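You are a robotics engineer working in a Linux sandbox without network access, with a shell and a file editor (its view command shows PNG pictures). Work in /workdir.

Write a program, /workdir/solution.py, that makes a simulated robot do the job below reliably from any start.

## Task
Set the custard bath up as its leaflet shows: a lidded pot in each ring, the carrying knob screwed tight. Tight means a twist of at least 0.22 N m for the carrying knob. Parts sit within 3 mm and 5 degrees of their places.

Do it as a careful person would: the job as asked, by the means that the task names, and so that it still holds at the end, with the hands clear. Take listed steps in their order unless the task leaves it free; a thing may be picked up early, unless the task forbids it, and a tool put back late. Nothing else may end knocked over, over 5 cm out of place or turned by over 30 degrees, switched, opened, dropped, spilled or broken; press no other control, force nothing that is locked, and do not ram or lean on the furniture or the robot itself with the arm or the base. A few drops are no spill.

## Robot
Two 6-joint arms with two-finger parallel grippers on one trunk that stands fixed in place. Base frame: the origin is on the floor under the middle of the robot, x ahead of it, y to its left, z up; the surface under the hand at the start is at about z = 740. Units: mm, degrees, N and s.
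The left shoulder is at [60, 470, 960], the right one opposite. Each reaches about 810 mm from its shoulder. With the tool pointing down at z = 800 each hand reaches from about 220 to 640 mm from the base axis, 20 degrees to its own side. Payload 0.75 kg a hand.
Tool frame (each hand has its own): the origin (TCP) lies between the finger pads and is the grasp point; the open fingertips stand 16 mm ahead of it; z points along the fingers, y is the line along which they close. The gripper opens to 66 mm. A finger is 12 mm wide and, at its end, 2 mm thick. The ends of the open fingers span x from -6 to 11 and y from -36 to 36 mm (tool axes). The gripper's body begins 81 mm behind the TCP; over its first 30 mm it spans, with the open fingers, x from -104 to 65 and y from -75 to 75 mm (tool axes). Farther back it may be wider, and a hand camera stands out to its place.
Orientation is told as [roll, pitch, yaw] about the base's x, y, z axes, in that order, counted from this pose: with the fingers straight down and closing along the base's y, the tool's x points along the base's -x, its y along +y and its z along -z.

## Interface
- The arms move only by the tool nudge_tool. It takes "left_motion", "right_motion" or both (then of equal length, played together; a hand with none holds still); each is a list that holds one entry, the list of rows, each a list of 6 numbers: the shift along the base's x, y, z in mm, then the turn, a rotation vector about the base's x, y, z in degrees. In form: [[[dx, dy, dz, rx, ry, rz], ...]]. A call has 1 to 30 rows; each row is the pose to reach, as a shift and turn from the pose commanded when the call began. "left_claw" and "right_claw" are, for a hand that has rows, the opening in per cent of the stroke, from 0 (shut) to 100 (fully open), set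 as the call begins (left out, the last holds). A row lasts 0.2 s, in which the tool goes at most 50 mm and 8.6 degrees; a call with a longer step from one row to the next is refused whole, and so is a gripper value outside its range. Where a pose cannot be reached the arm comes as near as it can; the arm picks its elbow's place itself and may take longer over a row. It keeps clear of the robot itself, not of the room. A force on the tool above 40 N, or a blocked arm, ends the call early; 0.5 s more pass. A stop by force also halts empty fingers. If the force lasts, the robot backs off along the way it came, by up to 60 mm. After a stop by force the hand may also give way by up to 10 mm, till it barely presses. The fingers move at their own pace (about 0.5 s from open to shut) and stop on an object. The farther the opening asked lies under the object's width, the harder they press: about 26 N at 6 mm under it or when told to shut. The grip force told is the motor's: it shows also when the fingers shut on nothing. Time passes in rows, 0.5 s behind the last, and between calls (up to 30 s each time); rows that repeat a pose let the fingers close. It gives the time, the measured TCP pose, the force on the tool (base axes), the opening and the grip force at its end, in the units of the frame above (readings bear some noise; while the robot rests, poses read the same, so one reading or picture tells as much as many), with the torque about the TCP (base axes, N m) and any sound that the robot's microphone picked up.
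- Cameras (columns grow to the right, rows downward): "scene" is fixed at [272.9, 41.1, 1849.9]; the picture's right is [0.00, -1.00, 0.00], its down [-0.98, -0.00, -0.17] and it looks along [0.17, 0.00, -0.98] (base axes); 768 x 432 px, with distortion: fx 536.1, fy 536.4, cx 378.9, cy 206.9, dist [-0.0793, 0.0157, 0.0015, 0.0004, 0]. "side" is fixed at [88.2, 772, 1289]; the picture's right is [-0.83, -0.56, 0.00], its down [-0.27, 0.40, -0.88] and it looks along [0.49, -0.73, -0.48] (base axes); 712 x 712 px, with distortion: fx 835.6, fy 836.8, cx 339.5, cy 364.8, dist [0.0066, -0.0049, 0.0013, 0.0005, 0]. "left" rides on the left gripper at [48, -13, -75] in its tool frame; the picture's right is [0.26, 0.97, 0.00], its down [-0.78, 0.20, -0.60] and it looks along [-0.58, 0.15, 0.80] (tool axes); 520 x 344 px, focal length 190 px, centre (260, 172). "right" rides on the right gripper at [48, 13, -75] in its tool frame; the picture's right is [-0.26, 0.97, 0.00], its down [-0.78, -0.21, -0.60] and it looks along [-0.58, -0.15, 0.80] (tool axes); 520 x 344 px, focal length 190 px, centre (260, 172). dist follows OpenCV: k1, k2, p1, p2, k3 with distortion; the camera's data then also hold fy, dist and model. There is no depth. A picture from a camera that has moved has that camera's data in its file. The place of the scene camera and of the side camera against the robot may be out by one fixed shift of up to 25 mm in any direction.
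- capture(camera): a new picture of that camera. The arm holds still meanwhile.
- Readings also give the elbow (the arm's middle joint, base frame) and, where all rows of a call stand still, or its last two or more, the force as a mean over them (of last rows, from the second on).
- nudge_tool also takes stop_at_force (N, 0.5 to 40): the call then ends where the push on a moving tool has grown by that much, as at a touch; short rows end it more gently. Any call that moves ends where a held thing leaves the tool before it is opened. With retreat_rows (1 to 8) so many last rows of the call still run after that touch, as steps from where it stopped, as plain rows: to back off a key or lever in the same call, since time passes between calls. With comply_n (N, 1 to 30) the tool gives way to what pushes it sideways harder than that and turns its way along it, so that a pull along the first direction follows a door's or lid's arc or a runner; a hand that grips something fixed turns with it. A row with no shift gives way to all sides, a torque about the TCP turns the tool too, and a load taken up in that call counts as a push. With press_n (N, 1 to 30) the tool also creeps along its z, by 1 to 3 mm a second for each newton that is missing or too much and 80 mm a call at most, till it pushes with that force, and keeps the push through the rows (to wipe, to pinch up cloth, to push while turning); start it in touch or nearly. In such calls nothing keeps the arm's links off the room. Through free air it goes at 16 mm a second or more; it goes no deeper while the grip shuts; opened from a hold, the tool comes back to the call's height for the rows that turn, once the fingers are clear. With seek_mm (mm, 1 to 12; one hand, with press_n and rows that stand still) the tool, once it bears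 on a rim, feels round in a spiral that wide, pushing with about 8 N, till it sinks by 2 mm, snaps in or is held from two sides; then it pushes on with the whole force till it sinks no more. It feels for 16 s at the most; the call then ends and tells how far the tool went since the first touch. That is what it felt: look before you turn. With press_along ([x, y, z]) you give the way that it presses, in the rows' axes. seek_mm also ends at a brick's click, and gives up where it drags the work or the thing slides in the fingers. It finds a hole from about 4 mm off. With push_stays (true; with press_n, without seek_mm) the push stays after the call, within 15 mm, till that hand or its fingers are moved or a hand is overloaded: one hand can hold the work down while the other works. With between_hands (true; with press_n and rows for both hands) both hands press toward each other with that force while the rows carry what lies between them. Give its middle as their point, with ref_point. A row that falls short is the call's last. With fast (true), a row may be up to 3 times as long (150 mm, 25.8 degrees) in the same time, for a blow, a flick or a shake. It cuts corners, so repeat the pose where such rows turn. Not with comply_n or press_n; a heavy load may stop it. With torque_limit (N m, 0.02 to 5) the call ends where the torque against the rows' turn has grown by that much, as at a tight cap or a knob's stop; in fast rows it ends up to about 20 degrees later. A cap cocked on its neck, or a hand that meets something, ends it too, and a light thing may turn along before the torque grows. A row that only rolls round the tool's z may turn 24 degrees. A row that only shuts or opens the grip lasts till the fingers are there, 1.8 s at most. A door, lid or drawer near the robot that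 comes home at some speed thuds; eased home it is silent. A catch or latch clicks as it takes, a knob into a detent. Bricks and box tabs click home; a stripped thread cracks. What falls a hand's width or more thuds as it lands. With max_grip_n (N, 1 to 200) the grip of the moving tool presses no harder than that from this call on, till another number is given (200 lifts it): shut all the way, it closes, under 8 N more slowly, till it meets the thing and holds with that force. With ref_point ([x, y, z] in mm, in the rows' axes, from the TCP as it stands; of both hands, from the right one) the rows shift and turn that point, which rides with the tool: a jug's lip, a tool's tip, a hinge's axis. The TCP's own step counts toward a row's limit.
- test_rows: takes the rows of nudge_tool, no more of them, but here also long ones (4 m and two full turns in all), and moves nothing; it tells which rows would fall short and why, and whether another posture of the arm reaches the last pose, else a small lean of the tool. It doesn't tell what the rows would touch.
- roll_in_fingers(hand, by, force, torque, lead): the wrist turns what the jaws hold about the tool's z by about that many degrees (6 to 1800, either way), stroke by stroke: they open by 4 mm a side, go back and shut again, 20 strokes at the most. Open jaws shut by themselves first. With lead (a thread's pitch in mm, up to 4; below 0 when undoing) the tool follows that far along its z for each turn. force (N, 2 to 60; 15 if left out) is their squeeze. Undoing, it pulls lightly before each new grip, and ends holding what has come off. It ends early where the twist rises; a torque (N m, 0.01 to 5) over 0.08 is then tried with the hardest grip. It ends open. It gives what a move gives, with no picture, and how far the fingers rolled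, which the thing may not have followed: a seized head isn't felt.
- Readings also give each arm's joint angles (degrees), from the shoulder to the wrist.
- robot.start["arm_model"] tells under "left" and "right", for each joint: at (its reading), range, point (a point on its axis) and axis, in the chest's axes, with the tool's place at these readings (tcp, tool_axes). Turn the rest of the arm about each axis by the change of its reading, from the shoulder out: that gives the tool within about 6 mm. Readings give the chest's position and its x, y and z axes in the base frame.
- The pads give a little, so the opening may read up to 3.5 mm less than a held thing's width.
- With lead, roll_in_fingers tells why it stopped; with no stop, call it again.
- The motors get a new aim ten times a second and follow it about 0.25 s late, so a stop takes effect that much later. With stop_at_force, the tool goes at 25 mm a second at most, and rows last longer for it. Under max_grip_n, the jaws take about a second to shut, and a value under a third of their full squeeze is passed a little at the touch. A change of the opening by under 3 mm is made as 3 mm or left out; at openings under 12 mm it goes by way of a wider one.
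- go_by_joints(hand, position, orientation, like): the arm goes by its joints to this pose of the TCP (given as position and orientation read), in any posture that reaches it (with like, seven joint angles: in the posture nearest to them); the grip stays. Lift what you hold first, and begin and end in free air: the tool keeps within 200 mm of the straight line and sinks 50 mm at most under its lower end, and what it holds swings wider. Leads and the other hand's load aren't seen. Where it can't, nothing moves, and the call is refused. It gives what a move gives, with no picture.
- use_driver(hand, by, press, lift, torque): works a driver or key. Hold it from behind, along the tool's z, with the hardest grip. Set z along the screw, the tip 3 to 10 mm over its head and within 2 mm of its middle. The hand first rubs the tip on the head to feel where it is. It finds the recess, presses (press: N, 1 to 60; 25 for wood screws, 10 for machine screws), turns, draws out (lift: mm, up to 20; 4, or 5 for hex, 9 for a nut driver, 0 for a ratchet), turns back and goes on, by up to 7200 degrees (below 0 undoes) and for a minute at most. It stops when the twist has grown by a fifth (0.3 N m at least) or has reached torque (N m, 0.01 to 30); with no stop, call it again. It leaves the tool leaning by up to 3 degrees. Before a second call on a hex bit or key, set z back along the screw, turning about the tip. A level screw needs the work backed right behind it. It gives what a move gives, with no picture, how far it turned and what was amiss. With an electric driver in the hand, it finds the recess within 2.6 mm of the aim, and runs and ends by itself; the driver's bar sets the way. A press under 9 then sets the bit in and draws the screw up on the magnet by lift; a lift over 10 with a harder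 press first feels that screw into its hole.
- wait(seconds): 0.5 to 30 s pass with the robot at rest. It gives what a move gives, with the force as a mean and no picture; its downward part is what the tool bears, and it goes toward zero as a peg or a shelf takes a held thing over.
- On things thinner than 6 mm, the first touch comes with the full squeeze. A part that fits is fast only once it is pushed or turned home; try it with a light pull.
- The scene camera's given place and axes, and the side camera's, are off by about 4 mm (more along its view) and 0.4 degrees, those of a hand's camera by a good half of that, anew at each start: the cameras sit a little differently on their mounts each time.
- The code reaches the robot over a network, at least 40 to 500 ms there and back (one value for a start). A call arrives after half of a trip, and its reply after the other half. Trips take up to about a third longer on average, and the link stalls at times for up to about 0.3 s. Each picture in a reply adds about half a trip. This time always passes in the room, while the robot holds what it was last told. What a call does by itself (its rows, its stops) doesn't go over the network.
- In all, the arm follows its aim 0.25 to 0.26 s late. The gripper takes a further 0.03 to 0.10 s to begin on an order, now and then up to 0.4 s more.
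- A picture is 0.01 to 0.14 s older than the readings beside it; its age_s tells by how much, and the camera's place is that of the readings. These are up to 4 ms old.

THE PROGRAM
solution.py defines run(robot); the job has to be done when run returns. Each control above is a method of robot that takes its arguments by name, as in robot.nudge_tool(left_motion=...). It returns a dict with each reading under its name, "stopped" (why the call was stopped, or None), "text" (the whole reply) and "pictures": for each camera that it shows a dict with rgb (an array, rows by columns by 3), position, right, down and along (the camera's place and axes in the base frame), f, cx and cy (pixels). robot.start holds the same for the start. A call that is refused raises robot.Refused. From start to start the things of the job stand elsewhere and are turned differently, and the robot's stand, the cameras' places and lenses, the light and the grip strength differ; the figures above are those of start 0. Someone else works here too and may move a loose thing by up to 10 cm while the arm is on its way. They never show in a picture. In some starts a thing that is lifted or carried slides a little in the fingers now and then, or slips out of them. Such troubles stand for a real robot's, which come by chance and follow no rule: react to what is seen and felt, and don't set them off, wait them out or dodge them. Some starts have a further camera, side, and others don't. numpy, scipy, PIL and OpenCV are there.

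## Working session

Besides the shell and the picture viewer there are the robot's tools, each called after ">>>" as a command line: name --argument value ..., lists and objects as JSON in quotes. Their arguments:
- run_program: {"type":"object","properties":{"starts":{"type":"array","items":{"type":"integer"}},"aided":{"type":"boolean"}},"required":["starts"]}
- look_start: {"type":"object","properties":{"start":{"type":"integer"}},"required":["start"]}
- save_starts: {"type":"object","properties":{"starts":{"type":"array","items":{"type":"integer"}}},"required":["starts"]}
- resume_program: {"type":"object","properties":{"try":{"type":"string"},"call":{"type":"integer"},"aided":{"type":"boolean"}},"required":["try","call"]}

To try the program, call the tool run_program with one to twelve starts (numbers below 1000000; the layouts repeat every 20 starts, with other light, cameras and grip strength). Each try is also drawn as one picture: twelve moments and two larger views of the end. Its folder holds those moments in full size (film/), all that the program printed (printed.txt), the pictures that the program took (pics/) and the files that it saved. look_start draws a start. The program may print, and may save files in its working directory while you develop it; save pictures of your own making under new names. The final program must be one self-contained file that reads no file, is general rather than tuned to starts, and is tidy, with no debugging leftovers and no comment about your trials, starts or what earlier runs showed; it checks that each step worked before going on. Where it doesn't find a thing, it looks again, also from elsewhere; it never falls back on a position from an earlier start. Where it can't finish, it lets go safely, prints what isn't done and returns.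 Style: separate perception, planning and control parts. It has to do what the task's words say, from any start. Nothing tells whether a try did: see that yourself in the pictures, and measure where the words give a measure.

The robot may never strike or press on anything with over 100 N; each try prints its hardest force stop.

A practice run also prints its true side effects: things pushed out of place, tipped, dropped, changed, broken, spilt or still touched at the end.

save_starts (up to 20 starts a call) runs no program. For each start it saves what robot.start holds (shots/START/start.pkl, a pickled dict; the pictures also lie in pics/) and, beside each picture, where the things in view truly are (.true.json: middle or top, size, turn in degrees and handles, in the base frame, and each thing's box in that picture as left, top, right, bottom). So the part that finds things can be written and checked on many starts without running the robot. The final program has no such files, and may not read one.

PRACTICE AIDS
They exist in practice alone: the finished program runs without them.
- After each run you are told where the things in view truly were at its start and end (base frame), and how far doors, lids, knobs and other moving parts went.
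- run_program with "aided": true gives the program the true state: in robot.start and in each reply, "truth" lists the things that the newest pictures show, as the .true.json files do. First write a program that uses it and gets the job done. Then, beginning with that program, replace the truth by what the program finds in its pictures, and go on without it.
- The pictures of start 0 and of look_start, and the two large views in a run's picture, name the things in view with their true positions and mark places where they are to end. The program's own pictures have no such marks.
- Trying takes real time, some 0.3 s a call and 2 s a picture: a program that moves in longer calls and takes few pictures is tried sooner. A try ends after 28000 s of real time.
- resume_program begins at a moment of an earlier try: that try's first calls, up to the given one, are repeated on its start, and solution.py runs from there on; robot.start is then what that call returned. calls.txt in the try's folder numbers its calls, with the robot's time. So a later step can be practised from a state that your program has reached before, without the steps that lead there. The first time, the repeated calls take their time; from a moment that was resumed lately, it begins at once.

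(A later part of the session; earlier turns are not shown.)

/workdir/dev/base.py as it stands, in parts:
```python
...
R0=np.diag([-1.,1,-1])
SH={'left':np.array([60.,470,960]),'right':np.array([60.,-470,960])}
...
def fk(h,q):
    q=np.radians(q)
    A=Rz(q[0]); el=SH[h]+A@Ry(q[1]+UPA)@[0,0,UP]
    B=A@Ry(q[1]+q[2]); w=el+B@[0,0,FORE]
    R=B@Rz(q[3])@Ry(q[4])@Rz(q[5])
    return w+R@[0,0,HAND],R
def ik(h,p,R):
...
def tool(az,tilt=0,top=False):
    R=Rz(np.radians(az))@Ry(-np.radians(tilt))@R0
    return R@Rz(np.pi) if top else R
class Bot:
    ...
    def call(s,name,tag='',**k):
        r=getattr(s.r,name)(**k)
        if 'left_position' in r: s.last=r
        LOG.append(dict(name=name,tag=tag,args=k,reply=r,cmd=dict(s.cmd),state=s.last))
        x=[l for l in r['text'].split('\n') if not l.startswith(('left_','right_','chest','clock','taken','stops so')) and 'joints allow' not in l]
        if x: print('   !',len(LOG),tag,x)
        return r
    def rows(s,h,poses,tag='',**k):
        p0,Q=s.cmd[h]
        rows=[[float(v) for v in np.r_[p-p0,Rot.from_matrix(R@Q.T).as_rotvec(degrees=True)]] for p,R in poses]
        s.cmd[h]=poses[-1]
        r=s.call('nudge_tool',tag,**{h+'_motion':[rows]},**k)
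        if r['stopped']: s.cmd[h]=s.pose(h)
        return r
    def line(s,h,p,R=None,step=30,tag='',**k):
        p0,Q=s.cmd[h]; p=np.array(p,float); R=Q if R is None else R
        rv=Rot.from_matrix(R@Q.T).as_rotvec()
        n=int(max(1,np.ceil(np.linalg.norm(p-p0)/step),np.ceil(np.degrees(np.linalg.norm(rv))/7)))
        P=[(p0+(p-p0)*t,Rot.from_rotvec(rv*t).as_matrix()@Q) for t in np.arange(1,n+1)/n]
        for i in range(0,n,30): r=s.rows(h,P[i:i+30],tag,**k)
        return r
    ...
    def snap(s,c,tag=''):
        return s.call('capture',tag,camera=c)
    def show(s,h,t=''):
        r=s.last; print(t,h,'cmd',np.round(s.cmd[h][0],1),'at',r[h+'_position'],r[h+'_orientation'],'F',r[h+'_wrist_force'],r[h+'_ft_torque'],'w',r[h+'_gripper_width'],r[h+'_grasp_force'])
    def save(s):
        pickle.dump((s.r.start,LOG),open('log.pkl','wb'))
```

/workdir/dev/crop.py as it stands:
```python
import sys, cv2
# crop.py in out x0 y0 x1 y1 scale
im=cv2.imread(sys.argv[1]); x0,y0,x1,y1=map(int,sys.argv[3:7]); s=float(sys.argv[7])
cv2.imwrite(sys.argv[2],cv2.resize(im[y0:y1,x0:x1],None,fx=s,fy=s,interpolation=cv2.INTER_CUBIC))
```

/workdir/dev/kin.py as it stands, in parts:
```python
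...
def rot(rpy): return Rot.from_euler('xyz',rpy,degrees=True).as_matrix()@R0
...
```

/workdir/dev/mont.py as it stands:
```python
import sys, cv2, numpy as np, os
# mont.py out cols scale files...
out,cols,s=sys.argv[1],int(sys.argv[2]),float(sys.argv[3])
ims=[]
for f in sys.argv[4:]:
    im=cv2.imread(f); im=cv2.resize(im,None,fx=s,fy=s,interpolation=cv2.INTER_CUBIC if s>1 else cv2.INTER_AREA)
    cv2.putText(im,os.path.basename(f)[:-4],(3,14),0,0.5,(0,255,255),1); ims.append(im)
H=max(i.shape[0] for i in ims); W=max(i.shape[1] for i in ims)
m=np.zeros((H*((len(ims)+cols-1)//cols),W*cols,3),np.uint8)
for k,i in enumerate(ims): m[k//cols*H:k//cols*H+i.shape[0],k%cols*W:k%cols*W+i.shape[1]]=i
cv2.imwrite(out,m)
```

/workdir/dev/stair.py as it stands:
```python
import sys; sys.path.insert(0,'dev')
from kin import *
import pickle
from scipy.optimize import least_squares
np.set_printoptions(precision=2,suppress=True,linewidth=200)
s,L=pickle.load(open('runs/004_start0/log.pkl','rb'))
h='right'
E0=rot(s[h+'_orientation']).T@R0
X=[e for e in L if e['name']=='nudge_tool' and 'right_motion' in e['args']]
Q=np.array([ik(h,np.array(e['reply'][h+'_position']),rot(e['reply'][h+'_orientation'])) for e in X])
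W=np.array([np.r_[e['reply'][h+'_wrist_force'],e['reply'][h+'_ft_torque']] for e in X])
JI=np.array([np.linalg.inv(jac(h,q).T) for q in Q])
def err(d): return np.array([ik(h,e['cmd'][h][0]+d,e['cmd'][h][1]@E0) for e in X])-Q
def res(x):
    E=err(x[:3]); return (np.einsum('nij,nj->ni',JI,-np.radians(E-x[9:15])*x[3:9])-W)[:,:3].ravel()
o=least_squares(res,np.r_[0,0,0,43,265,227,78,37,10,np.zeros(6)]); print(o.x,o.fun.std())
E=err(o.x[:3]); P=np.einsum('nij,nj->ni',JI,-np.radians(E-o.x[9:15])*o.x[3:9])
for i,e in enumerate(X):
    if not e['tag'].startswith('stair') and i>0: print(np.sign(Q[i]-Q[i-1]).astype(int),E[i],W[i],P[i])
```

```bash
cd /workdir; cat >> dev/stair.py <<'E'
print('XX')
for i,e in enumerate(X):
    if e['tag'] in('stair1','stair2'): print(e['tag'][-1],Q[i]-Q[0],E[i,:3],W[i])
E
python3 dev/stair.py | sed -n '/XX/,$p' | head -66
```

```text
XX
1 [-0.41  0.8  -0.57  0.05  0.08 -0.62] [ 0.13 -0.22 -1.54] [ 1.3   1.1   0.4  -0.13  0.01  0.01]
1 [-0.36  0.74 -0.33  0.05 -0.32 -0.57] [ 0.07  0.09 -1.76] [ 0.9   0.    0.9   0.21 -0.06  0.  ]
1 [-0.28  0.79 -0.41  0.01 -0.16 -0.58] [-0.01  0.27 -1.67] [ 0.1   0.2   2.6  -0.11  0.17  0.03]
1 [-0.29  1.01 -0.35  0.15 -0.18 -0.62] [ 0.    0.29 -1.72] [-2.9  -5.8   1.9   0.07 -0.13  0.  ]
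1 [-0.28  1.04 -0.32  0.1  -0.32 -0.59] [-0.01  0.5  -1.73] [ 1.6   2.4   5.3  -0.34  0.08  0.03]
1 [-0.28  1.44 -0.14  0.13 -0.01 -0.61] [-0.01  0.34 -1.9 ] [-3.9  -6.5   2.1  -0.15  0.09  0.  ]
1 [-0.26  1.56 -0.24  0.17 -0.16 -0.6 ] [-0.03  0.47 -1.79] [-0.7  -1.6   3.6  -0.27  0.15  0.01]
1 [-0.27  1.98 -0.22  0.23 -0.29 -0.52] [-0.02  0.29 -1.8 ] [-5.3  -8.5   0.1   0.15 -0.1  -0.05]
1 [-0.29  2.09 -0.22  0.24 -0.18 -0.54] [ 0.   -0.06 -1.81] [-4.5  -7.5   0.1   0.3  -0.09  0.  ]
1 [-0.24  2.06 -0.41  0.19 -0.05 -0.58] [-0.05 -0.28 -1.63] [ 4.1   7.2   2.5  -0.21  0.21 -0.05]
1 [-0.28  2.1  -0.31  0.23 -0.31 -0.63] [-0.01 -0.55 -1.74] [ 0.3   0.2  -1.2   0.31 -0.11  0.01]
1 [-0.28  2.15 -0.45  0.19  0.14 -0.62] [-0.01 -0.84 -1.61] [ 4.    7.4   0.8  -0.21  0.16 -0.02]
1 [-0.3   2.11 -0.42  0.24  0.23 -0.65] [ 0.01 -1.05 -1.66] [-2.1  -3.2  -4.9   0.32 -0.1  -0.03]
1 [-0.28  2.11 -0.46  0.06  0.14 -0.6 ] [-0.01 -1.29 -1.63] [ 7.2   8.5  -1.3  -0.17  0.21 -0.01]
1 [-0.27  2.15 -0.56  0.06  0.2  -0.6 ] [-0.01 -1.58 -1.54] [ 1.    0.9  -5.9   0.29 -0.08 -0.02]
1 [-0.25  1.98 -0.45  0.05  0.04 -0.56] [-0.04 -1.64 -1.66] [ 6.4  11.6  -3.8  -0.13  0.09  0.01]
1 [-0.25  1.89 -0.46  0.1   0.23 -0.58] [-0.04 -1.79 -1.67] [ 1.1   3.3  -6.4   0.25 -0.17 -0.01]
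1 [-0.25  1.75 -0.4   0.05  0.22 -0.57] [-0.04 -1.9  -1.74] [ 0.5   1.4  -6.5   0.26 -0.21  0.01]
1 [-0.24  1.37 -0.53  0.22  0.41 -0.58] [-0.05 -1.75 -1.63] [ 3.4   5.8  -3.9  -0.31  0.04 -0.01]
1 [-0.26  1.17 -0.44 -0.01  0.3  -0.56] [-0.03 -1.8  -1.72] [ 2.5   2.5  -6.3   0.03  0.02  0.  ]
1 [-0.26  0.83 -0.74  0.15  0.4  -0.58] [-0.04 -1.7  -1.44] [ 6.4  10.8  -1.8  -0.31  0.09  0.01]
1 [-0.24  0.75 -0.76  0.15  0.5  -0.57] [-0.05 -1.87 -1.43] [ 2.1   3.1  -6.1   0.11 -0.11 -0.01]
1 [-0.2   0.64 -0.95  0.1   0.71 -0.52] [-0.09 -1.99 -1.25] [ 0.4   1.3  -7.8   0.23 -0.22  0.02]
1 [-0.25  0.01 -1.05  0.11  0.4  -0.57] [-0.04 -1.61 -1.17] [ 9.4  15.3  -0.3  -0.21  0.23 -0.03]
1 [-0.26 -0.06 -0.82  0.16  0.12 -0.59] [-0.03 -1.29 -1.38] [ 1.7   1.7  -4.6   0.27 -0.07  0.01]
1 [-0.25 -0.04 -0.89  0.07  0.44 -0.56] [-0.04 -1.07 -1.3 ] [ 4.8   8.4   0.2  -0.26  0.24  0.02]
1 [-0.27 -0.07 -0.86  0.11  0.3  -0.59] [-0.02 -0.8  -1.32] [ 6.4  10.7   1.4  -0.2   0.18 -0.04]
1 [-0.24 -0.12 -0.46  0.16 -0.18 -0.57] [-0.05 -0.51 -1.71] [ 8.8  12.6   2.1  -0.27  0.18 -0.01]
1 [-0.23 -0.1  -0.42  0.11 -0.11 -0.55] [-0.06 -0.28 -1.74] [ 1.1   2.   -0.6   0.17 -0.27  0.02]
1 [-0.21 -0.12 -0.37  0.07 -0.23 -0.52] [-0.08 -0.03 -1.77] [ 1.9   4.7   3.5  -0.3   0.11  0.01]
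1 [-0.24 -0.1  -0.3   0.07 -0.09 -0.55] [-0.05  0.2  -1.83] [ -6.7  -10.7   -1.2    0.2   -0.01   0.  ]
1 [-0.25 -0.07 -0.34  0.07 -0.08 -0.56] [-0.04  0.41 -1.77] [-0.4  -0.9   3.4  -0.22  0.25 -0.03]
2 [-0.22  0.13 -0.34  0.17 -0.11 -0.54] [-0.07  0.2  -1.51] [-1.3  -1.1   2.2   0.05 -0.16  0.05]
2 [-0.24  0.17 -0.31  0.22 -0.09 -0.57] [-0.05  0.15 -1.29] [ 2.2   5.4   4.3  -0.3   0.13  0.02]
2 [-0.23  0.19 -0.16 -0.09  0.01 -0.42] [-0.06  0.13 -1.18] [-0.5  -2.4   2.2   0.26 -0.21  0.02]
2 [-0.23  0.22  0.24 -0.07  0.04 -0.42] [-0.06  0.09 -1.32] [ 3.6   4.7   4.3  -0.29  0.14  0.01]
2 [-0.24  0.25  0.33  0.11  0.05 -0.46] [-0.05  0.06 -1.16] [ 0.4   0.1   3.1   0.07 -0.14  0.02]
2 [-0.21  0.28  0.73  0.08 -0.03 -0.43] [-0.08  0.01 -1.3 ] [ 3.8   6.4   3.6  -0.32  0.1   0.02]
2 [-0.21  0.22  0.98  0.22 -0.18 -0.45] [-0.08  0.07 -1.28] [ 1.4   2.4   2.4   0.15 -0.17  0.03]
2 [-0.2   0.24  1.62  0.19 -0.25 -0.44] [-0.09  0.05 -1.67] [ 2.6   3.9   3.3  -0.07  0.08  0.  ]
2 [-0.22  0.26  1.59  0.11  0.03 -0.46] [-0.07  0.03 -1.9 ] [-5.4  -9.1  -1.6   0.31 -0.1   0.  ]
2 [-0.22  0.29  1.54 -0.12  0.06 -0.42] [-0.07  0.01 -2.1 ] [ -6.8  -11.    -1.8    0.09   0.02  -0.01]
2 [-0.21  0.34  1.26  0.15  0.15 -0.45] [-0.08 -0.03 -2.08] [ -9.   -14.1   -3.9    0.12  -0.2    0.03]
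2 [-0.2   0.27  1.32  0.14 -0.06 -0.43] [-0.09  0.04 -2.4 ] [ -6.7  -10.7   -1.    -0.25   0.25  -0.02]
2 [-0.2   0.37  0.75  0.18  0.04 -0.43] [-0.09 -0.05 -2.09] [ -9.2  -14.9   -2.3    0.2   -0.09   0.  ]
2 [-0.21  0.39  0.58  0.17 -0.03 -0.44] [-0.08 -0.06 -2.17] [-7.3  -9.6  -1.7  -0.17  0.16 -0.01]
2 [-0.19  0.35  0.14  0.15  0.01 -0.42] [-0.1  -0.02 -1.99] [ -9.5  -14.9   -2.5    0.28  -0.11   0.03]
2 [-0.19  0.41 -0.38  0.14  0.01 -0.42] [-0.1  -0.07 -1.74] [ 0.6   0.6   1.3  -0.24  0.17 -0.01]
2 [-0.21  0.38 -0.33  0.18 -0.14 -0.44] [-0.08 -0.04 -2.04] [-0.3  -0.8  -1.1   0.06  0.03 -0.04]
2 [-0.19  0.48 -0.67  0.14  0.24 -0.41] [-0.1  -0.13 -1.96] [ -9.3  -13.3   -2.7    0.29  -0.11  -0.02]
2 [-0.2   0.41 -0.6   0.18  0.09 -0.43] [-0.09 -0.06 -2.29] [-3.9  -5.9  -0.3  -0.24  0.22  0.01]
2 [-0.18  0.49 -1.    0.12  0.1  -0.39] [-0.11 -0.12 -2.15] [-4.8  -7.   -2.1  -0.09  0.18 -0.01]
2 [-0.21  0.46 -1.7   0.19  0.34 -0.44] [-0.08 -0.09 -1.71] [ -9.7  -16.2   -3.3    0.27  -0.15   0.02]
2 [-0.23  0.46 -1.69  0.18 -0.12 -0.46] [-0.06 -0.08 -1.98] [ 0.3   1.7   0.8  -0.25  0.22 -0.02]
2 [-0.24  0.47 -1.71  0.18 -0.11 -0.47] [-0.05 -0.09 -2.21] [-5.1  -7.5  -2.6   0.16 -0.01  0.01]
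2 [-0.21  0.48 -2.12  0.13  0.2  -0.43] [-0.08 -0.09 -2.07] [ -7.1  -11.7   -2.3   -0.06   0.12  -0.01]
2 [-0.18  0.47 -2.05  0.12 -0.08 -0.41] [-0.11 -0.08 -1.87] [ 0.4   1.2   0.4  -0.27  0.22  0.01]
2 [-0.18  0.49 -2.07  0.12 -0.08 -0.4 ] [-0.11 -0.11 -1.59] [-0.4   0.4   1.5  -0.13  0.01  0.01]
2 [-0.25  0.49 -2.08  0.13  0.16 -0.47] [-0.04 -0.11 -1.33] [-4.   -6.8   1.1   0.2  -0.03  0.03]
2 [-0.18  0.5  -1.59  0.05 -0.07 -0.39] [-0.11 -0.14 -1.56] [ 6.    9.2   3.7  -0.23  0.24 -0.01]
2 [-0.19  0.54 -1.62  0.01  0.05 -0.39] [-0.1  -0.18 -1.27] [-0.3 -1.8  1.5  0.2  0.   0. ]
2 [-0.2   0.55 -1.21  0.06 -0.05 -0.41] [-0.09 -0.2  -1.42] [ 5.5   7.6   4.4  -0.19  0.27 -0.01]
2 [-0.19  0.56 -1.21 -0.02 -0.03 -0.39] [-0.1  -0.22 -1.17] [ 0.9   3.9   2.    0.26 -0.02  0.01]
2 [-0.19  0.45 -0.84  0.07 -0.11 -0.4 ] [-0.1  -0.11 -1.28] [ 3.5   5.7   3.6   0.06 -0.14  0.02]
```

```bash
cd /workdir; cat dev/base.py > solution.py; cat >> solution.py <<'E'
def run(robot):
    b=Bot(robot)
    for h in SH: b.cmd[h]=(b.cmd[h][0],R0)
    try:
        b.line('left',(300,400,1000),tool(0)); 
        h='right'
        b.line(h,(330,-30,930),tool(30))
        for i in range(5): b.call('wait','wait',seconds=0.5)
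        for i in range(8): b.rows(h,[b.cmd[h]],'zero1')
        for i in range(6): b.rows(h,[b.cmd[h]]*8,'zero8')
        q=ik(h,*b.cmd[h])
        for d in [1]*8+[-1]*12:
            q[2]+=d*.25; b.rows(h,[fk(h,q)]*5,'hold2')
        for d in [1]*6+[-1]*8:
            q[1]+=d*.4; b.rows(h,[fk(h,q)]*5,'hold1')
        for d in [-1]*6+[1]*6:
            b.line(h,b.cmd[h][0]+[0,0,10*d],step=1,tag='slow')
        pan=np.array([546,-28,0.])
        b.line(h,pan+[-50,0,930],tool(4,40))
        b.line(h,pan+[-40,0,860],tool(4,45)); b.show(h); b.snap(h)
        b.line(h,pan+[2,2,835],tool(4,45),step=10); b.show(h); b.snap(h)
        b.rows(h,[b.cmd[h]]*3,right_claw=0); b.show(h); b.snap(h)
        for i in range(4):
            b.line(h,b.cmd[h][0]+[-30,0,0],step=5); b.show(h)
        b.snap(h); b.snap('side')
        for i in range(4):
            b.line(h,b.cmd[h][0]+[0,0,8],step=2); b.show(h)
        b.snap('side')
        b.line(h,b.cmd[h][0]+[0,0,-34],step=2); b.show(h)
        b.rows(h,[b.cmd[h]]*3,right_claw=100); b.show(h); b.snap(h)
        b.line(h,b.cmd[h][0]+[-40,0,70]); b.show(h)
    finally:
        b.save()
E
```

```text
(no output)
```

>>> run_program --starts '[0]' --aided true

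```text
start 0: the program ran to its end; ended at 167 s after 89 calls; force stops 0; side effects: none; picture: runs/005_start0/film.png
truly, at the start (base frame, mm): water bath pan middle [546.0, -28.0, 802.0], turned -86.0 degrees; perforated steel trivet middle [584.0, 329.0, 764.0], turned -98.0 degrees; spacer sleeve middle [601.0, 181.0, 757.0], turned -98.0 degrees; four-ring pot holder middle [610.0, -385.0, 783.0], turned -90.0 degrees; custard pot middle [540.0, -230.0, 779.0], turned -90.0 degrees; pot lid middle [494.0, 195.0, 765.0], turned -98.0 degrees; custard pot middle [455.0, -230.0, 779.0], turned -90.0 degrees; pot lid middle [420.0, 210.0, 765.0], turned -98.0 degrees; custard pot middle [455.0, -315.0, 779.0], turned -90.0 degrees; pot lid middle [431.0, 294.0, 765.0], turned -98.0 degrees; custard pot middle [455.0, -400.0, 779.0], turned -90.0 degrees; pot lid middle [443.0, 378.0, 765.0], turned -98.0 degrees; carrying knob middle [640.0, -235.0, 764.0], turned -90.0 degrees; pot board middle [555.0, -330.0, 745.0], turned -90.0 degrees; trivet board middle [536.0, 295.0, 745.0], turned -98.0 degrees
truly, at the end (base frame, mm): water bath pan middle [435.0, -40.0, 802.0], turned -88.0 degrees; perforated steel trivet middle [584.0, 329.0, 764.0], turned -98.0 degrees; spacer sleeve middle [601.0, 181.0, 757.0], turned -98.0 degrees; four-ring pot holder middle [610.0, -385.0, 783.0], turned -90.0 degrees; custard pot middle [540.0, -230.0, 779.0], turned -90.0 degrees; pot lid middle [494.0, 195.0, 765.0], turned -98.0 degrees; custard pot middle [455.0, -230.0, 779.0], turned -90.0 degrees; pot lid middle [420.0, 210.0, 765.0], turned -98.0 degrees; custard pot middle [455.0, -315.0, 779.0], turned -90.0 degrees; pot lid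 middle [431.0, 294.0, 765.0], turned -98.0 degrees; custard pot middle [455.0, -400.0, 779.0], turned -90.0 degrees; pot lid middle [443.0, 378.0, 765.0], turned -98.0 degrees; carrying knob middle [640.0, -235.0, 764.0], turned -90.0 degrees; trivet board middle [536.0, 295.0, 745.0], turned -98.0 degrees; pot board middle [555.0, -330.0, 745.0], turned -90.0 degrees
 right cmd [506. -28. 860.] at [503.8, -27.7, 861.9] [-0.7, -44.3, 4.7] F [0.0, 0.4, 4.1] [-0.16, 0.16, -0.25] w 66.0 0.1
 right cmd [548. -26. 835.] at [544.0, -29.8, 829.8] [-1.5, -44.0, 5.1] F [-12.8, -15.1, 4.4] [-0.33, -0.05, -0.24] w 66.0 0.0
 right cmd [548. -26. 835.] at [542.0, -26.3, 830.0] [-1.2, -44.1, 5.1] F [-10.1, -12.5, 2.1] [0.17, -0.17, 0.2] w 11.8 26.0
 right cmd [518. -26. 835.] at [528.0, -34.9, 830.1] [-1.5, -44.9, 4.4] F [16.3, 17.3, 0.4] [0.0, 0.03, -0.05] w 11.8 26.4
 right cmd [488. -26. 835.] at [505.4, -42.3, 830.0] [-1.4, -44.9, 3.2] F [15.9, 14.3, -0.5] [0.16, -0.04, 0.09] w 11.8 25.9
 right cmd [458. -26. 835.] at [480.4, -45.8, 829.8] [-1.3, -44.9, 2.3] F [16.0, 11.1, 0.1] [0.39, -0.18, 0.28] w 11.8 26.1
 right cmd [428. -26. 835.] at [452.2, -46.9, 829.7] [-1.1, -44.9, 1.5] F [12.9, 7.9, 0.2] [0.42, -0.17, 0.28] w 12.1 25.8
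 right cmd [428. -26. 843.] at [446.4, -46.1, 829.6] [-1.3, -44.2, 1.5] F [15.4, 11.8, -6.9] [0.37, -0.2, 0.16] w 11.8 25.6
 right cmd [428. -26. 851.] at [442.7, -45.8, 829.6] [-1.4, -43.7, 1.7] F [13.0, 11.7, -7.9] [0.46, -0.05, 0.17] w 11.8 26.1
 right cmd [428. -26. 859.] at [436.8, -44.8, 829.9] [-1.8, -42.9, 2.0] F [10.8, 11.4, -13.9] [0.47, -0.12, 0.1] w 11.8 25.9
 right cmd [428. -26. 867.] at [432.7, -44.2, 830.0] [-2.5, -42.4, 2.7] F [12.3, 14.7, -18.3] [0.58, -0.1, 0.11] w 12.1 26.4
 right cmd [428. -26. 833.] at [429.4, -34.9, 830.8] [-1.1, -44.1, 3.4] F [-4.5, -6.9, 5.0] [-0.13, 0.35, -0.26] w 11.8 25.6
 right cmd [428. -26. 833.] at [426.3, -29.9, 830.8] [-1.4, -44.3, 5.1] F [-4.6, -9.4, 2.6] [0.0, -0.11, 0.03] w 66.0 0.0
 right cmd [388. -26. 903.] at [387.6, -26.8, 889.9] [-2.3, -44.0, 5.9] F [7.1, 14.9, -5.8] [0.21, -0.01, 0.27] w 66.0 0.0
```

```bash
cd /workdir; cat > dev/jit.py <<'E'
import sys; sys.path.insert(0,'dev')
from kin import *
import pickle
np.set_printoptions(precision=2,suppress=True,linewidth=200)
s,L=pickle.load(open('runs/005_start0/log.pkl','rb'))
h='right'
for e in L[1:]:
    if e['name']=='capture': break
    r=e['reply']; q=ik(h,np.array(r[h+'_position']),rot(r[h+'_orientation']))
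    print(e['tag'],r['clock'],r[h+'_position']-e['cmd'][h][0],r[h+'_orientation'],(ik(h,*e['cmd'][h])-q)[[0,1,2,4]],r[h+'_wrist_force'],r[h+'_ft_torque'][0])
E
python3 dev/jit.py
```

```text
 5.6 [-2.6 -2.8 -0.3] [-0.6, 1.1, 30.1] [-0.09 -0.16  0.21 -1.3 ] [-9.1, -15.5, -3.2] 0.11
wait 7.0 [-2.4 -2.3 -0.3] [-0.6, 1.1, 30.1] [-0.1  -0.28  0.42 -1.39] [-9.8, -14.7, -3.1] 0.09
wait 8.4 [-2.2 -1.8  0. ] [-0.5, 1.0, 30.1] [-0.09 -0.29  0.49 -1.32] [-8.0, -13.1, -2.8] 0.09
wait 9.7 [-2.1 -1.7  0. ] [-0.5, 1.0, 30.1] [-0.09 -0.32  0.55 -1.35] [-8.3, -12.6, -2.1] 0.09
wait 11.1 [-2.  -1.5  0.1] [-0.5, 1.0, 30.1] [-0.09 -0.37  0.65 -1.4 ] [-6.6, -11.0, -1.3] 0.09
wait 12.5 [-2.  -1.4  0.1] [-0.5, 1.0, 30.1] [-0.09 -0.39  0.69 -1.42] [-5.3, -10.5, -0.8] 0.04
zero1 13.5 [-1.9 -1.3  0.1] [-0.5, 1.0, 30.1] [-0.09 -0.42  0.74 -1.44] [-5.3, -10.5, -0.4] 0.04
zero1 14.6 [-1.9 -1.3  0.1] [-0.5, 1.0, 30.1] [-0.09 -0.42  0.74 -1.44] [-6.1, -7.7, -0.3] 0.11
zero1 15.7 [-2.1 -1.4  0. ] [-0.5, 1.0, 30.1] [-0.1  -0.38  0.65 -1.39] [-5.6, -8.6, -1.1] 0.08
zero1 16.7 [-2.1 -1.3  0. ] [-0.5, 1.0, 30.1] [-0.11 -0.4   0.69 -1.41] [-4.9, -7.5, -0.4] 0.05
zero1 17.8 [-2.  -1.3 -0.1] [-0.5, 1.0, 30.1] [-0.1  -0.41  0.69 -1.4 ] [-4.5, -7.7, -0.5] 0.06
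zero1 18.9 [-2.  -1.2 -0.1] [-0.5, 1.0, 30.1] [-0.11 -0.43  0.73 -1.41] [-4.7, -7.3, 0.6] 0.05
zero1 19.9 [-2.  -1.2 -0.1] [-0.5, 1.0, 30.1] [-0.11 -0.43  0.73 -1.41] [-4.4, -6.5, -0.2] 0.06
zero1 21.1 [-2.  -1.1 -0.2] [-0.5, 1.0, 30.1] [-0.11 -0.46  0.75 -1.41] [-4.4, -6.8, 0.1] 0.03
zero8 23.5 [-2.  -1.  -0.2] [-0.5, 1.0, 30.1] [-0.12 -0.48  0.79 -1.43] [-5.8, -10.5, -1.3] 0.16
zero8 25.9 [-1.9 -0.9 -0.2] [-0.5, 1.0, 30.1] [-0.11 -0.51  0.84 -1.45] [-5.3, -8.5, -1.3] 0.13
zero8 28.4 [-1.9 -1.  -0.3] [-0.5, 1.0, 30.1] [-0.11 -0.49  0.79 -1.42] [-4.6, -7.3, -0.6] 0.13
zero8 30.9 [-1.9 -1.  -0.3] [-0.5, 1.0, 30.1] [-0.11 -0.49  0.79 -1.42] [-3.8, -6.2, -0.4] 0.11
zero8 33.3 [-1.9 -0.9 -0.4] [-0.5, 1.0, 30.1] [-0.11 -0.52  0.82 -1.42] [-3.0, -6.9, -0.3] 0.11
zero8 35.7 [-2.  -0.8 -0.5] [-0.5, 1.0, 30.1] [-0.13 -0.53  0.82 -1.41] [-3.6, -4.7, -0.1] 0.08
hold2 37.6 [-1.24  0.41 -0.71] [-0.5, 1.0, 30.2] [-0.13 -0.66  1.01 -1.22] [3.8, 7.9, 3.8] -0.32
hold2 39.5 [-1.08  0.62 -0.92] [-0.6, 1.1, 30.2] [-0.14 -0.64  0.93 -1.04] [4.4, 6.4, 3.9] -0.04
hold2 41.3 [-1.42 -0.07 -2.44] [-0.8, 1.4, 30.2] [-0.15 -0.6   0.57 -0.83] [3.1, 6.1, 1.7] -0.2
hold2 43.2 [-1.56 -0.15 -3.26] [-0.9, 1.6, 30.2] [-0.15 -0.58  0.37 -0.62] [2.8, 5.7, 1.7] -0.04
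hold2 45.0 [-1.69 -0.52 -2.58] [-1.1, 1.9, 30.2] [-0.16 -0.56  0.45 -0.84] [3.3, 4.7, 1.5] 0.02
hold2 46.9 [-1.72 -0.69 -3.81] [-1.2, 2.1, 30.1] [-0.15 -0.55  0.2  -0.57] [3.1, 6.8, 1.2] -0.1
hold2 48.8 [-1.24 -0.35 -3.35] [-1.3, 2.2, 30.1] [-0.14 -0.56  0.31 -0.55] [3.3, 3.9, -0.1] 0.05
hold2 50.7 [-1.47 -0.31 -3.39] [-1.4, 2.4, 30.1] [-0.16 -0.53  0.24 -0.49] [3.3, 5.5, 1.7] -0.08
hold2 52.6 [-2.24 -1.55 -4.55] [-1.4, 2.5, 30.1] [-0.14 -0.51 -0.02 -0.58] [-4.0, -5.4, -2.2] 0.24
hold2 54.5 [-2.72 -2.79 -4.01] [-1.4, 2.6, 30.1] [-0.09 -0.46 -0.02 -0.98] [-7.3, -13.2, -3.2] 0.22
hold2 56.3 [-2.99 -3.32 -5.08] [-1.4, 2.5, 30.1] [-0.11 -0.49 -0.16 -0.96] [-3.5, -7.2, -2.7] -0.03
hold2 58.1 [-2.56 -2.85 -4.66] [-1.3, 2.3, 30.1] [-0.1  -0.64  0.18 -1.18] [-3.8, -5.8, -1.3] -0.11
hold2 60.0 [-2.92 -3.27 -5.54] [-1.2, 2.1, 30.1] [-0.11 -0.56 -0.12 -0.98] [-5.6, -9.9, -1.9] 0.01
hold2 62.0 [-2.98 -2.98 -6.22] [-1.0, 1.9, 30.1] [-0.1  -0.62 -0.15 -0.88] [-6.8, -10.7, -3.4] 0.12
hold2 63.8 [-2.84 -2.49 -5.51] [-0.8, 1.6, 30.1] [-0.1  -0.61 -0.02 -0.91] [-3.3, -4.2, -0.2] -0.05
hold2 65.7 [-2.9 -3.  -6.1] [-0.7, 1.4, 30.1] [-0.08 -0.54 -0.25 -0.77] [-6.0, -8.7, -3.1] 0.13
hold2 67.5 [-3.15 -3.3  -6.7 ] [-0.7, 1.3, 30.1] [-0.11 -0.6  -0.26 -0.87] [-5.8, -9.8, -4.0] 0.14
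hold2 69.4 [-3.  -2.8 -6.3] [-0.4, 1.0, 30.2] [-0.07 -0.57 -0.23 -0.77] [-4.5, -8.1, -2.5] 0.12
hold2 71.2 [-2.85 -2.29 -4.71] [-0.3, 0.7, 30.2] [-0.11 -0.58  0.11 -1.03] [-8.1, -11.6, -3.4] 0.17
hold2 73.1 [-2.6  -2.78 -5.32] [-0.2, 0.6, 30.2] [-0.04 -0.63  0.07 -1.07] [-3.0, -6.0, -1.4] -0.06
hold1 74.9 [-1.8  -1.12 -1.59] [-0.1, 0.3, 30.2] [-0.08 -0.36  0.32 -0.87] [-6.1, -8.5, -1.3] 0.2
hold1 76.8 [-1.49 -1.14  1.65] [-0.1, 0.3, 30.2] [-0.05  0.05  0.24 -0.79] [-2.4, -5.5, 2.1] 0.08
hold1 78.6 [-1.66 -1.14  1.78] [-0.2, 0.6, 30.3] [-0.05  0.15  0.08 -0.65] [-3.0, -5.7, 1.5] 0.09
hold1 80.5 [-2.23 -2.62 -1.3 ] [-0.8, 1.7, 30.3] [-0.02 -0.3   0.26 -1.24] [-9.3, -15.7, -2.5] 0.15
hold1 82.3 [-1.88 -1.67  1.33] [-0.8, 1.6, 30.3] [-0.06 -0.03  0.3  -1.06] [-4.5, -6.6, 1.6] -0.28
hold1 84.1 [-1.41 -1.5   1.65] [-0.9, 1.8, 30.3] [-0.02  0.04  0.24 -0.89] [-4.0, -4.9, 2.8] -0.12
hold1 86.0 [-1.68 -1.87 -2.17] [-0.9, 1.8, 30.3] [-0.03 -0.34  0.16 -0.83] [-1.8, -2.1, 0.7] -0.14
hold1 87.8 [-1.43 -1.52 -6.  ] [-0.8, 1.6, 30.3] [-0.03 -0.73  0.11 -0.57] [5.3, 9.5, 1.5] -0.25
hold1 89.7 [-2.06 -2.74 -9.32] [-1.0, 1.9, 30.3] [-0.03 -1.15  0.2  -1.  ] [-1.6, -2.8, -3.6] 0.25
hold1 91.5 [ -1.69  -2.94 -12.55] [-1.0, 1.8, 30.3] [-0.   -1.53  0.23 -0.97] [6.9, 10.5, -1.8] -0.2
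hold1 93.3 [ -1.4   -2.42 -13.59] [-0.8, 1.4, 30.3] [-0.01 -1.65  0.25 -0.82] [9.9, 18.1, -0.9] -0.31
hold1 95.2 [ -1.6   -2.78 -15.02] [-0.8, 1.3, 30.3] [-0.02 -1.84  0.31 -1.  ] [8.5, 12.4, -2.4] -0.3
hold1 97.1 [ -1.68  -2.71 -17.35] [-0.8, 1.2, 30.3] [-0.05 -2.16  0.42 -1.1 ] [0.5, 1.9, -7.2] 0.27
hold1 98.9 [ -1.85  -2.03 -16.19] [-0.3, 0.8, 30.3] [-0.01 -2.05  0.46 -1.06] [2.6, 4.6, -5.1] -0.11
slow 101.8 [ -1.65  -1.43 -11.39] [0.0, 0.3, 30.3] [-0.02 -1.6   0.6  -1.07] [11.6, 18.1, 0.9] -0.31
slow 104.7 [-1.35 -1.33 -8.39] [0.2, -0.1, 30.3] [-0.   -1.21  0.5  -0.91] [6.9, 12.9, 1.0] -0.27
slow 107.6 [-1.05 -1.03 -3.09] [0.5, -0.6, 30.3] [ 0.02 -0.63  0.51 -0.92] [4.3, 8.6, 3.2] -0.33
slow 110.5 [-1.05 -0.73  1.31] [0.6, -0.9, 30.3] [-0.02 -0.23  0.67 -1.17] [4.2, 5.7, 5.0] -0.31
slow 113.3 [-0.85 -0.73  3.91] [0.8, -1.2, 30.3] [ 0.02  0.17  0.47 -1.01] [1.8, 2.1, 4.4] -0.32
slow 116.2 [-1.05 -0.93  2.11] [0.7, -1.1, 30.3] [-0.01  0.05  0.35 -0.89] [2.0, 3.1, 4.6] -0.32
slow 119.1 [-2.75 -3.83 -7.09] [0.2, -0.2, 30.3] [-0.01 -0.54 -0.43 -0.57] [-5.5, -7.3, -3.5] 0.26
slow 121.9 [-2.35 -3.53 -9.79] [0.1, 0.2, 30.3] [ 0.05 -1.06 -0.04 -0.84] [-4.3, -7.1, -4.6] 0.25
slow 124.8 [ -2.75  -3.63 -14.29] [-0.1, 0.6, 30.3] [ 0.03 -1.52 -0.09 -0.76] [-1.6, -2.5, -5.8] 0.25
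slow 127.6 [ -3.15  -4.43 -18.19] [-0.3, 0.9, 30.3] [ 0.02 -1.72 -0.5  -0.51] [1.5, 1.2, -7.4] 0.27
slow 130.5 [ -2.45  -3.43 -16.69] [-0.2, 0.8, 30.3] [ 0.04 -1.75 -0.16 -0.69] [1.3, 1.6, -6.4] 0.27
slow 133.3 [ -1.95  -2.33 -17.29] [-0.3, 0.8, 30.3] [-0.01 -2.01  0.19 -0.82] [-0.6, 2.3, -7.9] 0.27
 135.6 [-6.6 -1.5 -4.5] [-1.6, -38.6, 5.4] [-0.35  0.09 -0.44 -1.13] [-11.6, -14.6, -0.3] -0.18
 137.1 [-2.2  0.3  1.9] [-0.7, -44.3, 4.7] [-0.12  0.2   0.37 -0.77] [0.0, 0.4, 4.1] -0.16
```

```bash
cd /workdir
cat > dev/crops.py <<'E'
import sys, cv2, numpy as np
# crops.py out cols size file:cx:cy:half ...
out,cols,S=sys.argv[1],int(sys.argv[2]),int(sys.argv[3]); ims=[]
for a in sys.argv[4:]:
    f,x,y,h=a.split(':'); im=cv2.imread(f); x,y,h=float(x),float(y),float(h); s=S/(2*h)
    ims.append(cv2.warpAffine(im,np.array([[s,0,S/2-s*x],[0,s,S/2-s*y]]),(S,S),flags=cv2.INTER_CUBIC))
while len(ims)%cols: ims.append(ims[0]*0)
cv2.imwrite(out,np.vstack([np.hstack(ims[i:i+cols]) for i in range(0,len(ims),cols)]))
E
A=runs/003_start0/pics; B=runs/004_start0/pics; python3 dev/crops.py dev/a.png 4 400 $B/276_right.png:260:100:40 $B/281_right.png:260:110:40 $A/041_left.png:112:60:65 $A/014_left.png:260:140:40 $A/068_right.png:255:110:60 $A/068_right.png:455:95:45 $A/011_left.png:48:78:45 $B/306_right.png:260:155:40 $B/276_right.png:425:25:45 $B/294_right.png:262:155:30 $B/301_right.png:266:160:35 $A/094_right.png:405:85:75
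```

```text
(no output)
```

View /workdir/dev/a.png

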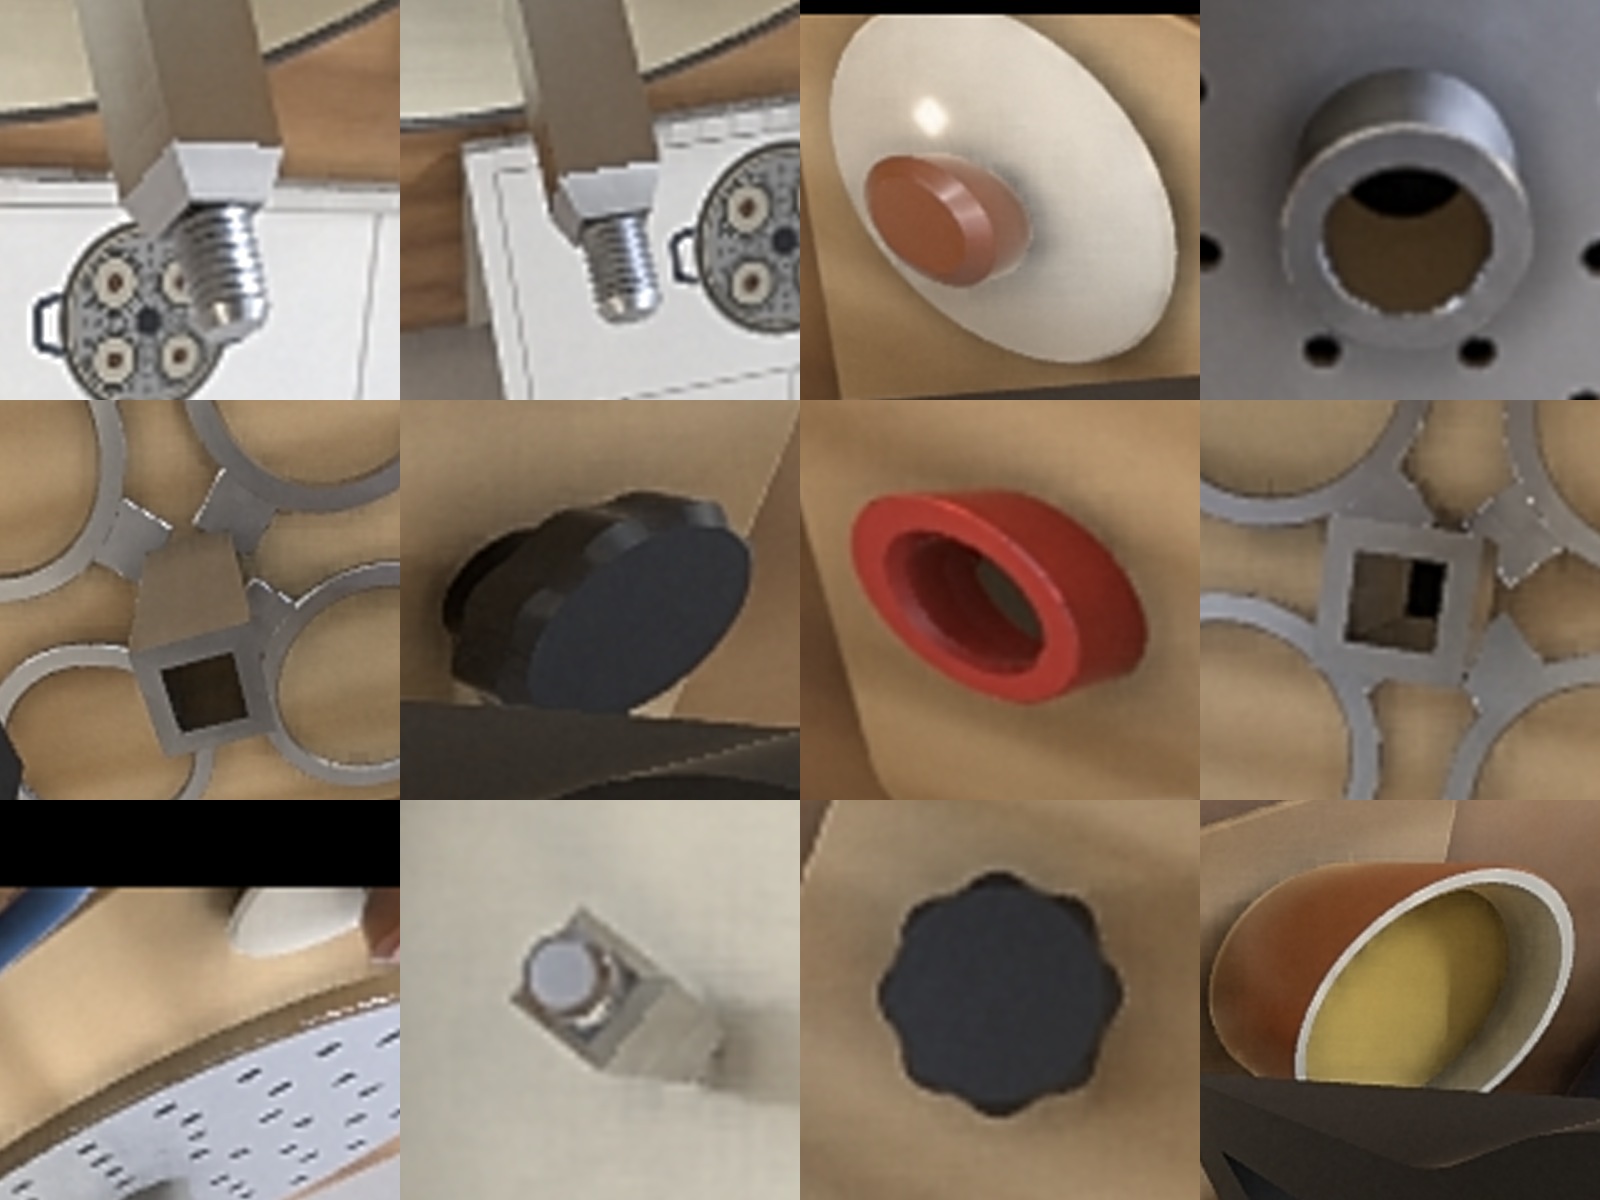

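```bash
cd /workdir; cat > dev/mount.py <<'E'
import sys; sys.path.insert(0,'dev')
from kin import *
import pickle, cv2
np.set_printoptions(precision=3,suppress=True,linewidth=200)
ims=[]
for s in range(20):
    d=pickle.load(open(f'shots/{s}/start.pkl','rb'))
    for h in ('left','right'):
        p=d['pictures'][h]; R=rot(d[h+'_orientation'])
        if s<5: print(s,h,R.T@(p['position']-np.array(d[h+'_position'])),R.T@p['right'],R.T@p['along'],p['f'],p['cx'],p['cy'],p['rgb'].shape)
    ims.append(cv2.resize(d['pictures']['right']['rgb'],(390,258),interpolation=cv2.INTER_AREA))
cv2.imwrite('dev/a.png',np.vstack([np.hstack(ims[i:i+4]) for i in range(0,20,4)])[...,::-1])
E
python3 dev/mount.py
```

```text
0 left [ 47.008 -12.216 -74.971] [0.255 0.967 0.002] [-0.576  0.151  0.803] 189.8 260.0 172.0 (344, 520, 3)
0 right [ 48.173  11.782 -74.845] [-0.257  0.966  0.002] [-0.577 -0.155  0.802] 189.8 260.0 172.0 (344, 520, 3)
1 left [ 47.476 -12.817 -75.057] [0.254 0.967 0.   ] [-0.577  0.152  0.803] 189.8 260.0 172.0 (344, 520, 3)
1 right [ 48.57   13.312 -75.031] [-0.256  0.967 -0.001] [-0.577 -0.152  0.803] 189.8 260.0 172.0 (344, 520, 3)
2 left [ 47.307 -12.251 -74.745] [ 0.256  0.967 -0.002] [-0.576  0.154  0.803] 189.8 260.0 172.0 (344, 520, 3)
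2 right [ 47.876  11.61  -75.025] [-0.255  0.967  0.   ] [-0.575 -0.152  0.804] 189.8 260.0 172.0 (344, 520, 3)
3 left [ 48.078 -13.009 -74.572] [ 0.257  0.966 -0.001] [-0.575  0.154  0.803] 189.8 260.0 172.0 (344, 520, 3)
3 right [ 47.195  13.657 -75.126] [-0.256  0.967  0.   ] [-0.575 -0.153  0.804] 189.8 260.0 172.0 (344, 520, 3)
4 left [ 47.807 -12.092 -74.785] [ 0.255  0.967 -0.   ] [-0.577  0.152  0.802] 189.8 260.0 172.0 (344, 520, 3)
4 right [ 46.51   12.176 -74.929] [-0.257  0.966 -0.002] [-0.578 -0.152  0.802] 189.8 260.0 172.0 (344, 520, 3)
```

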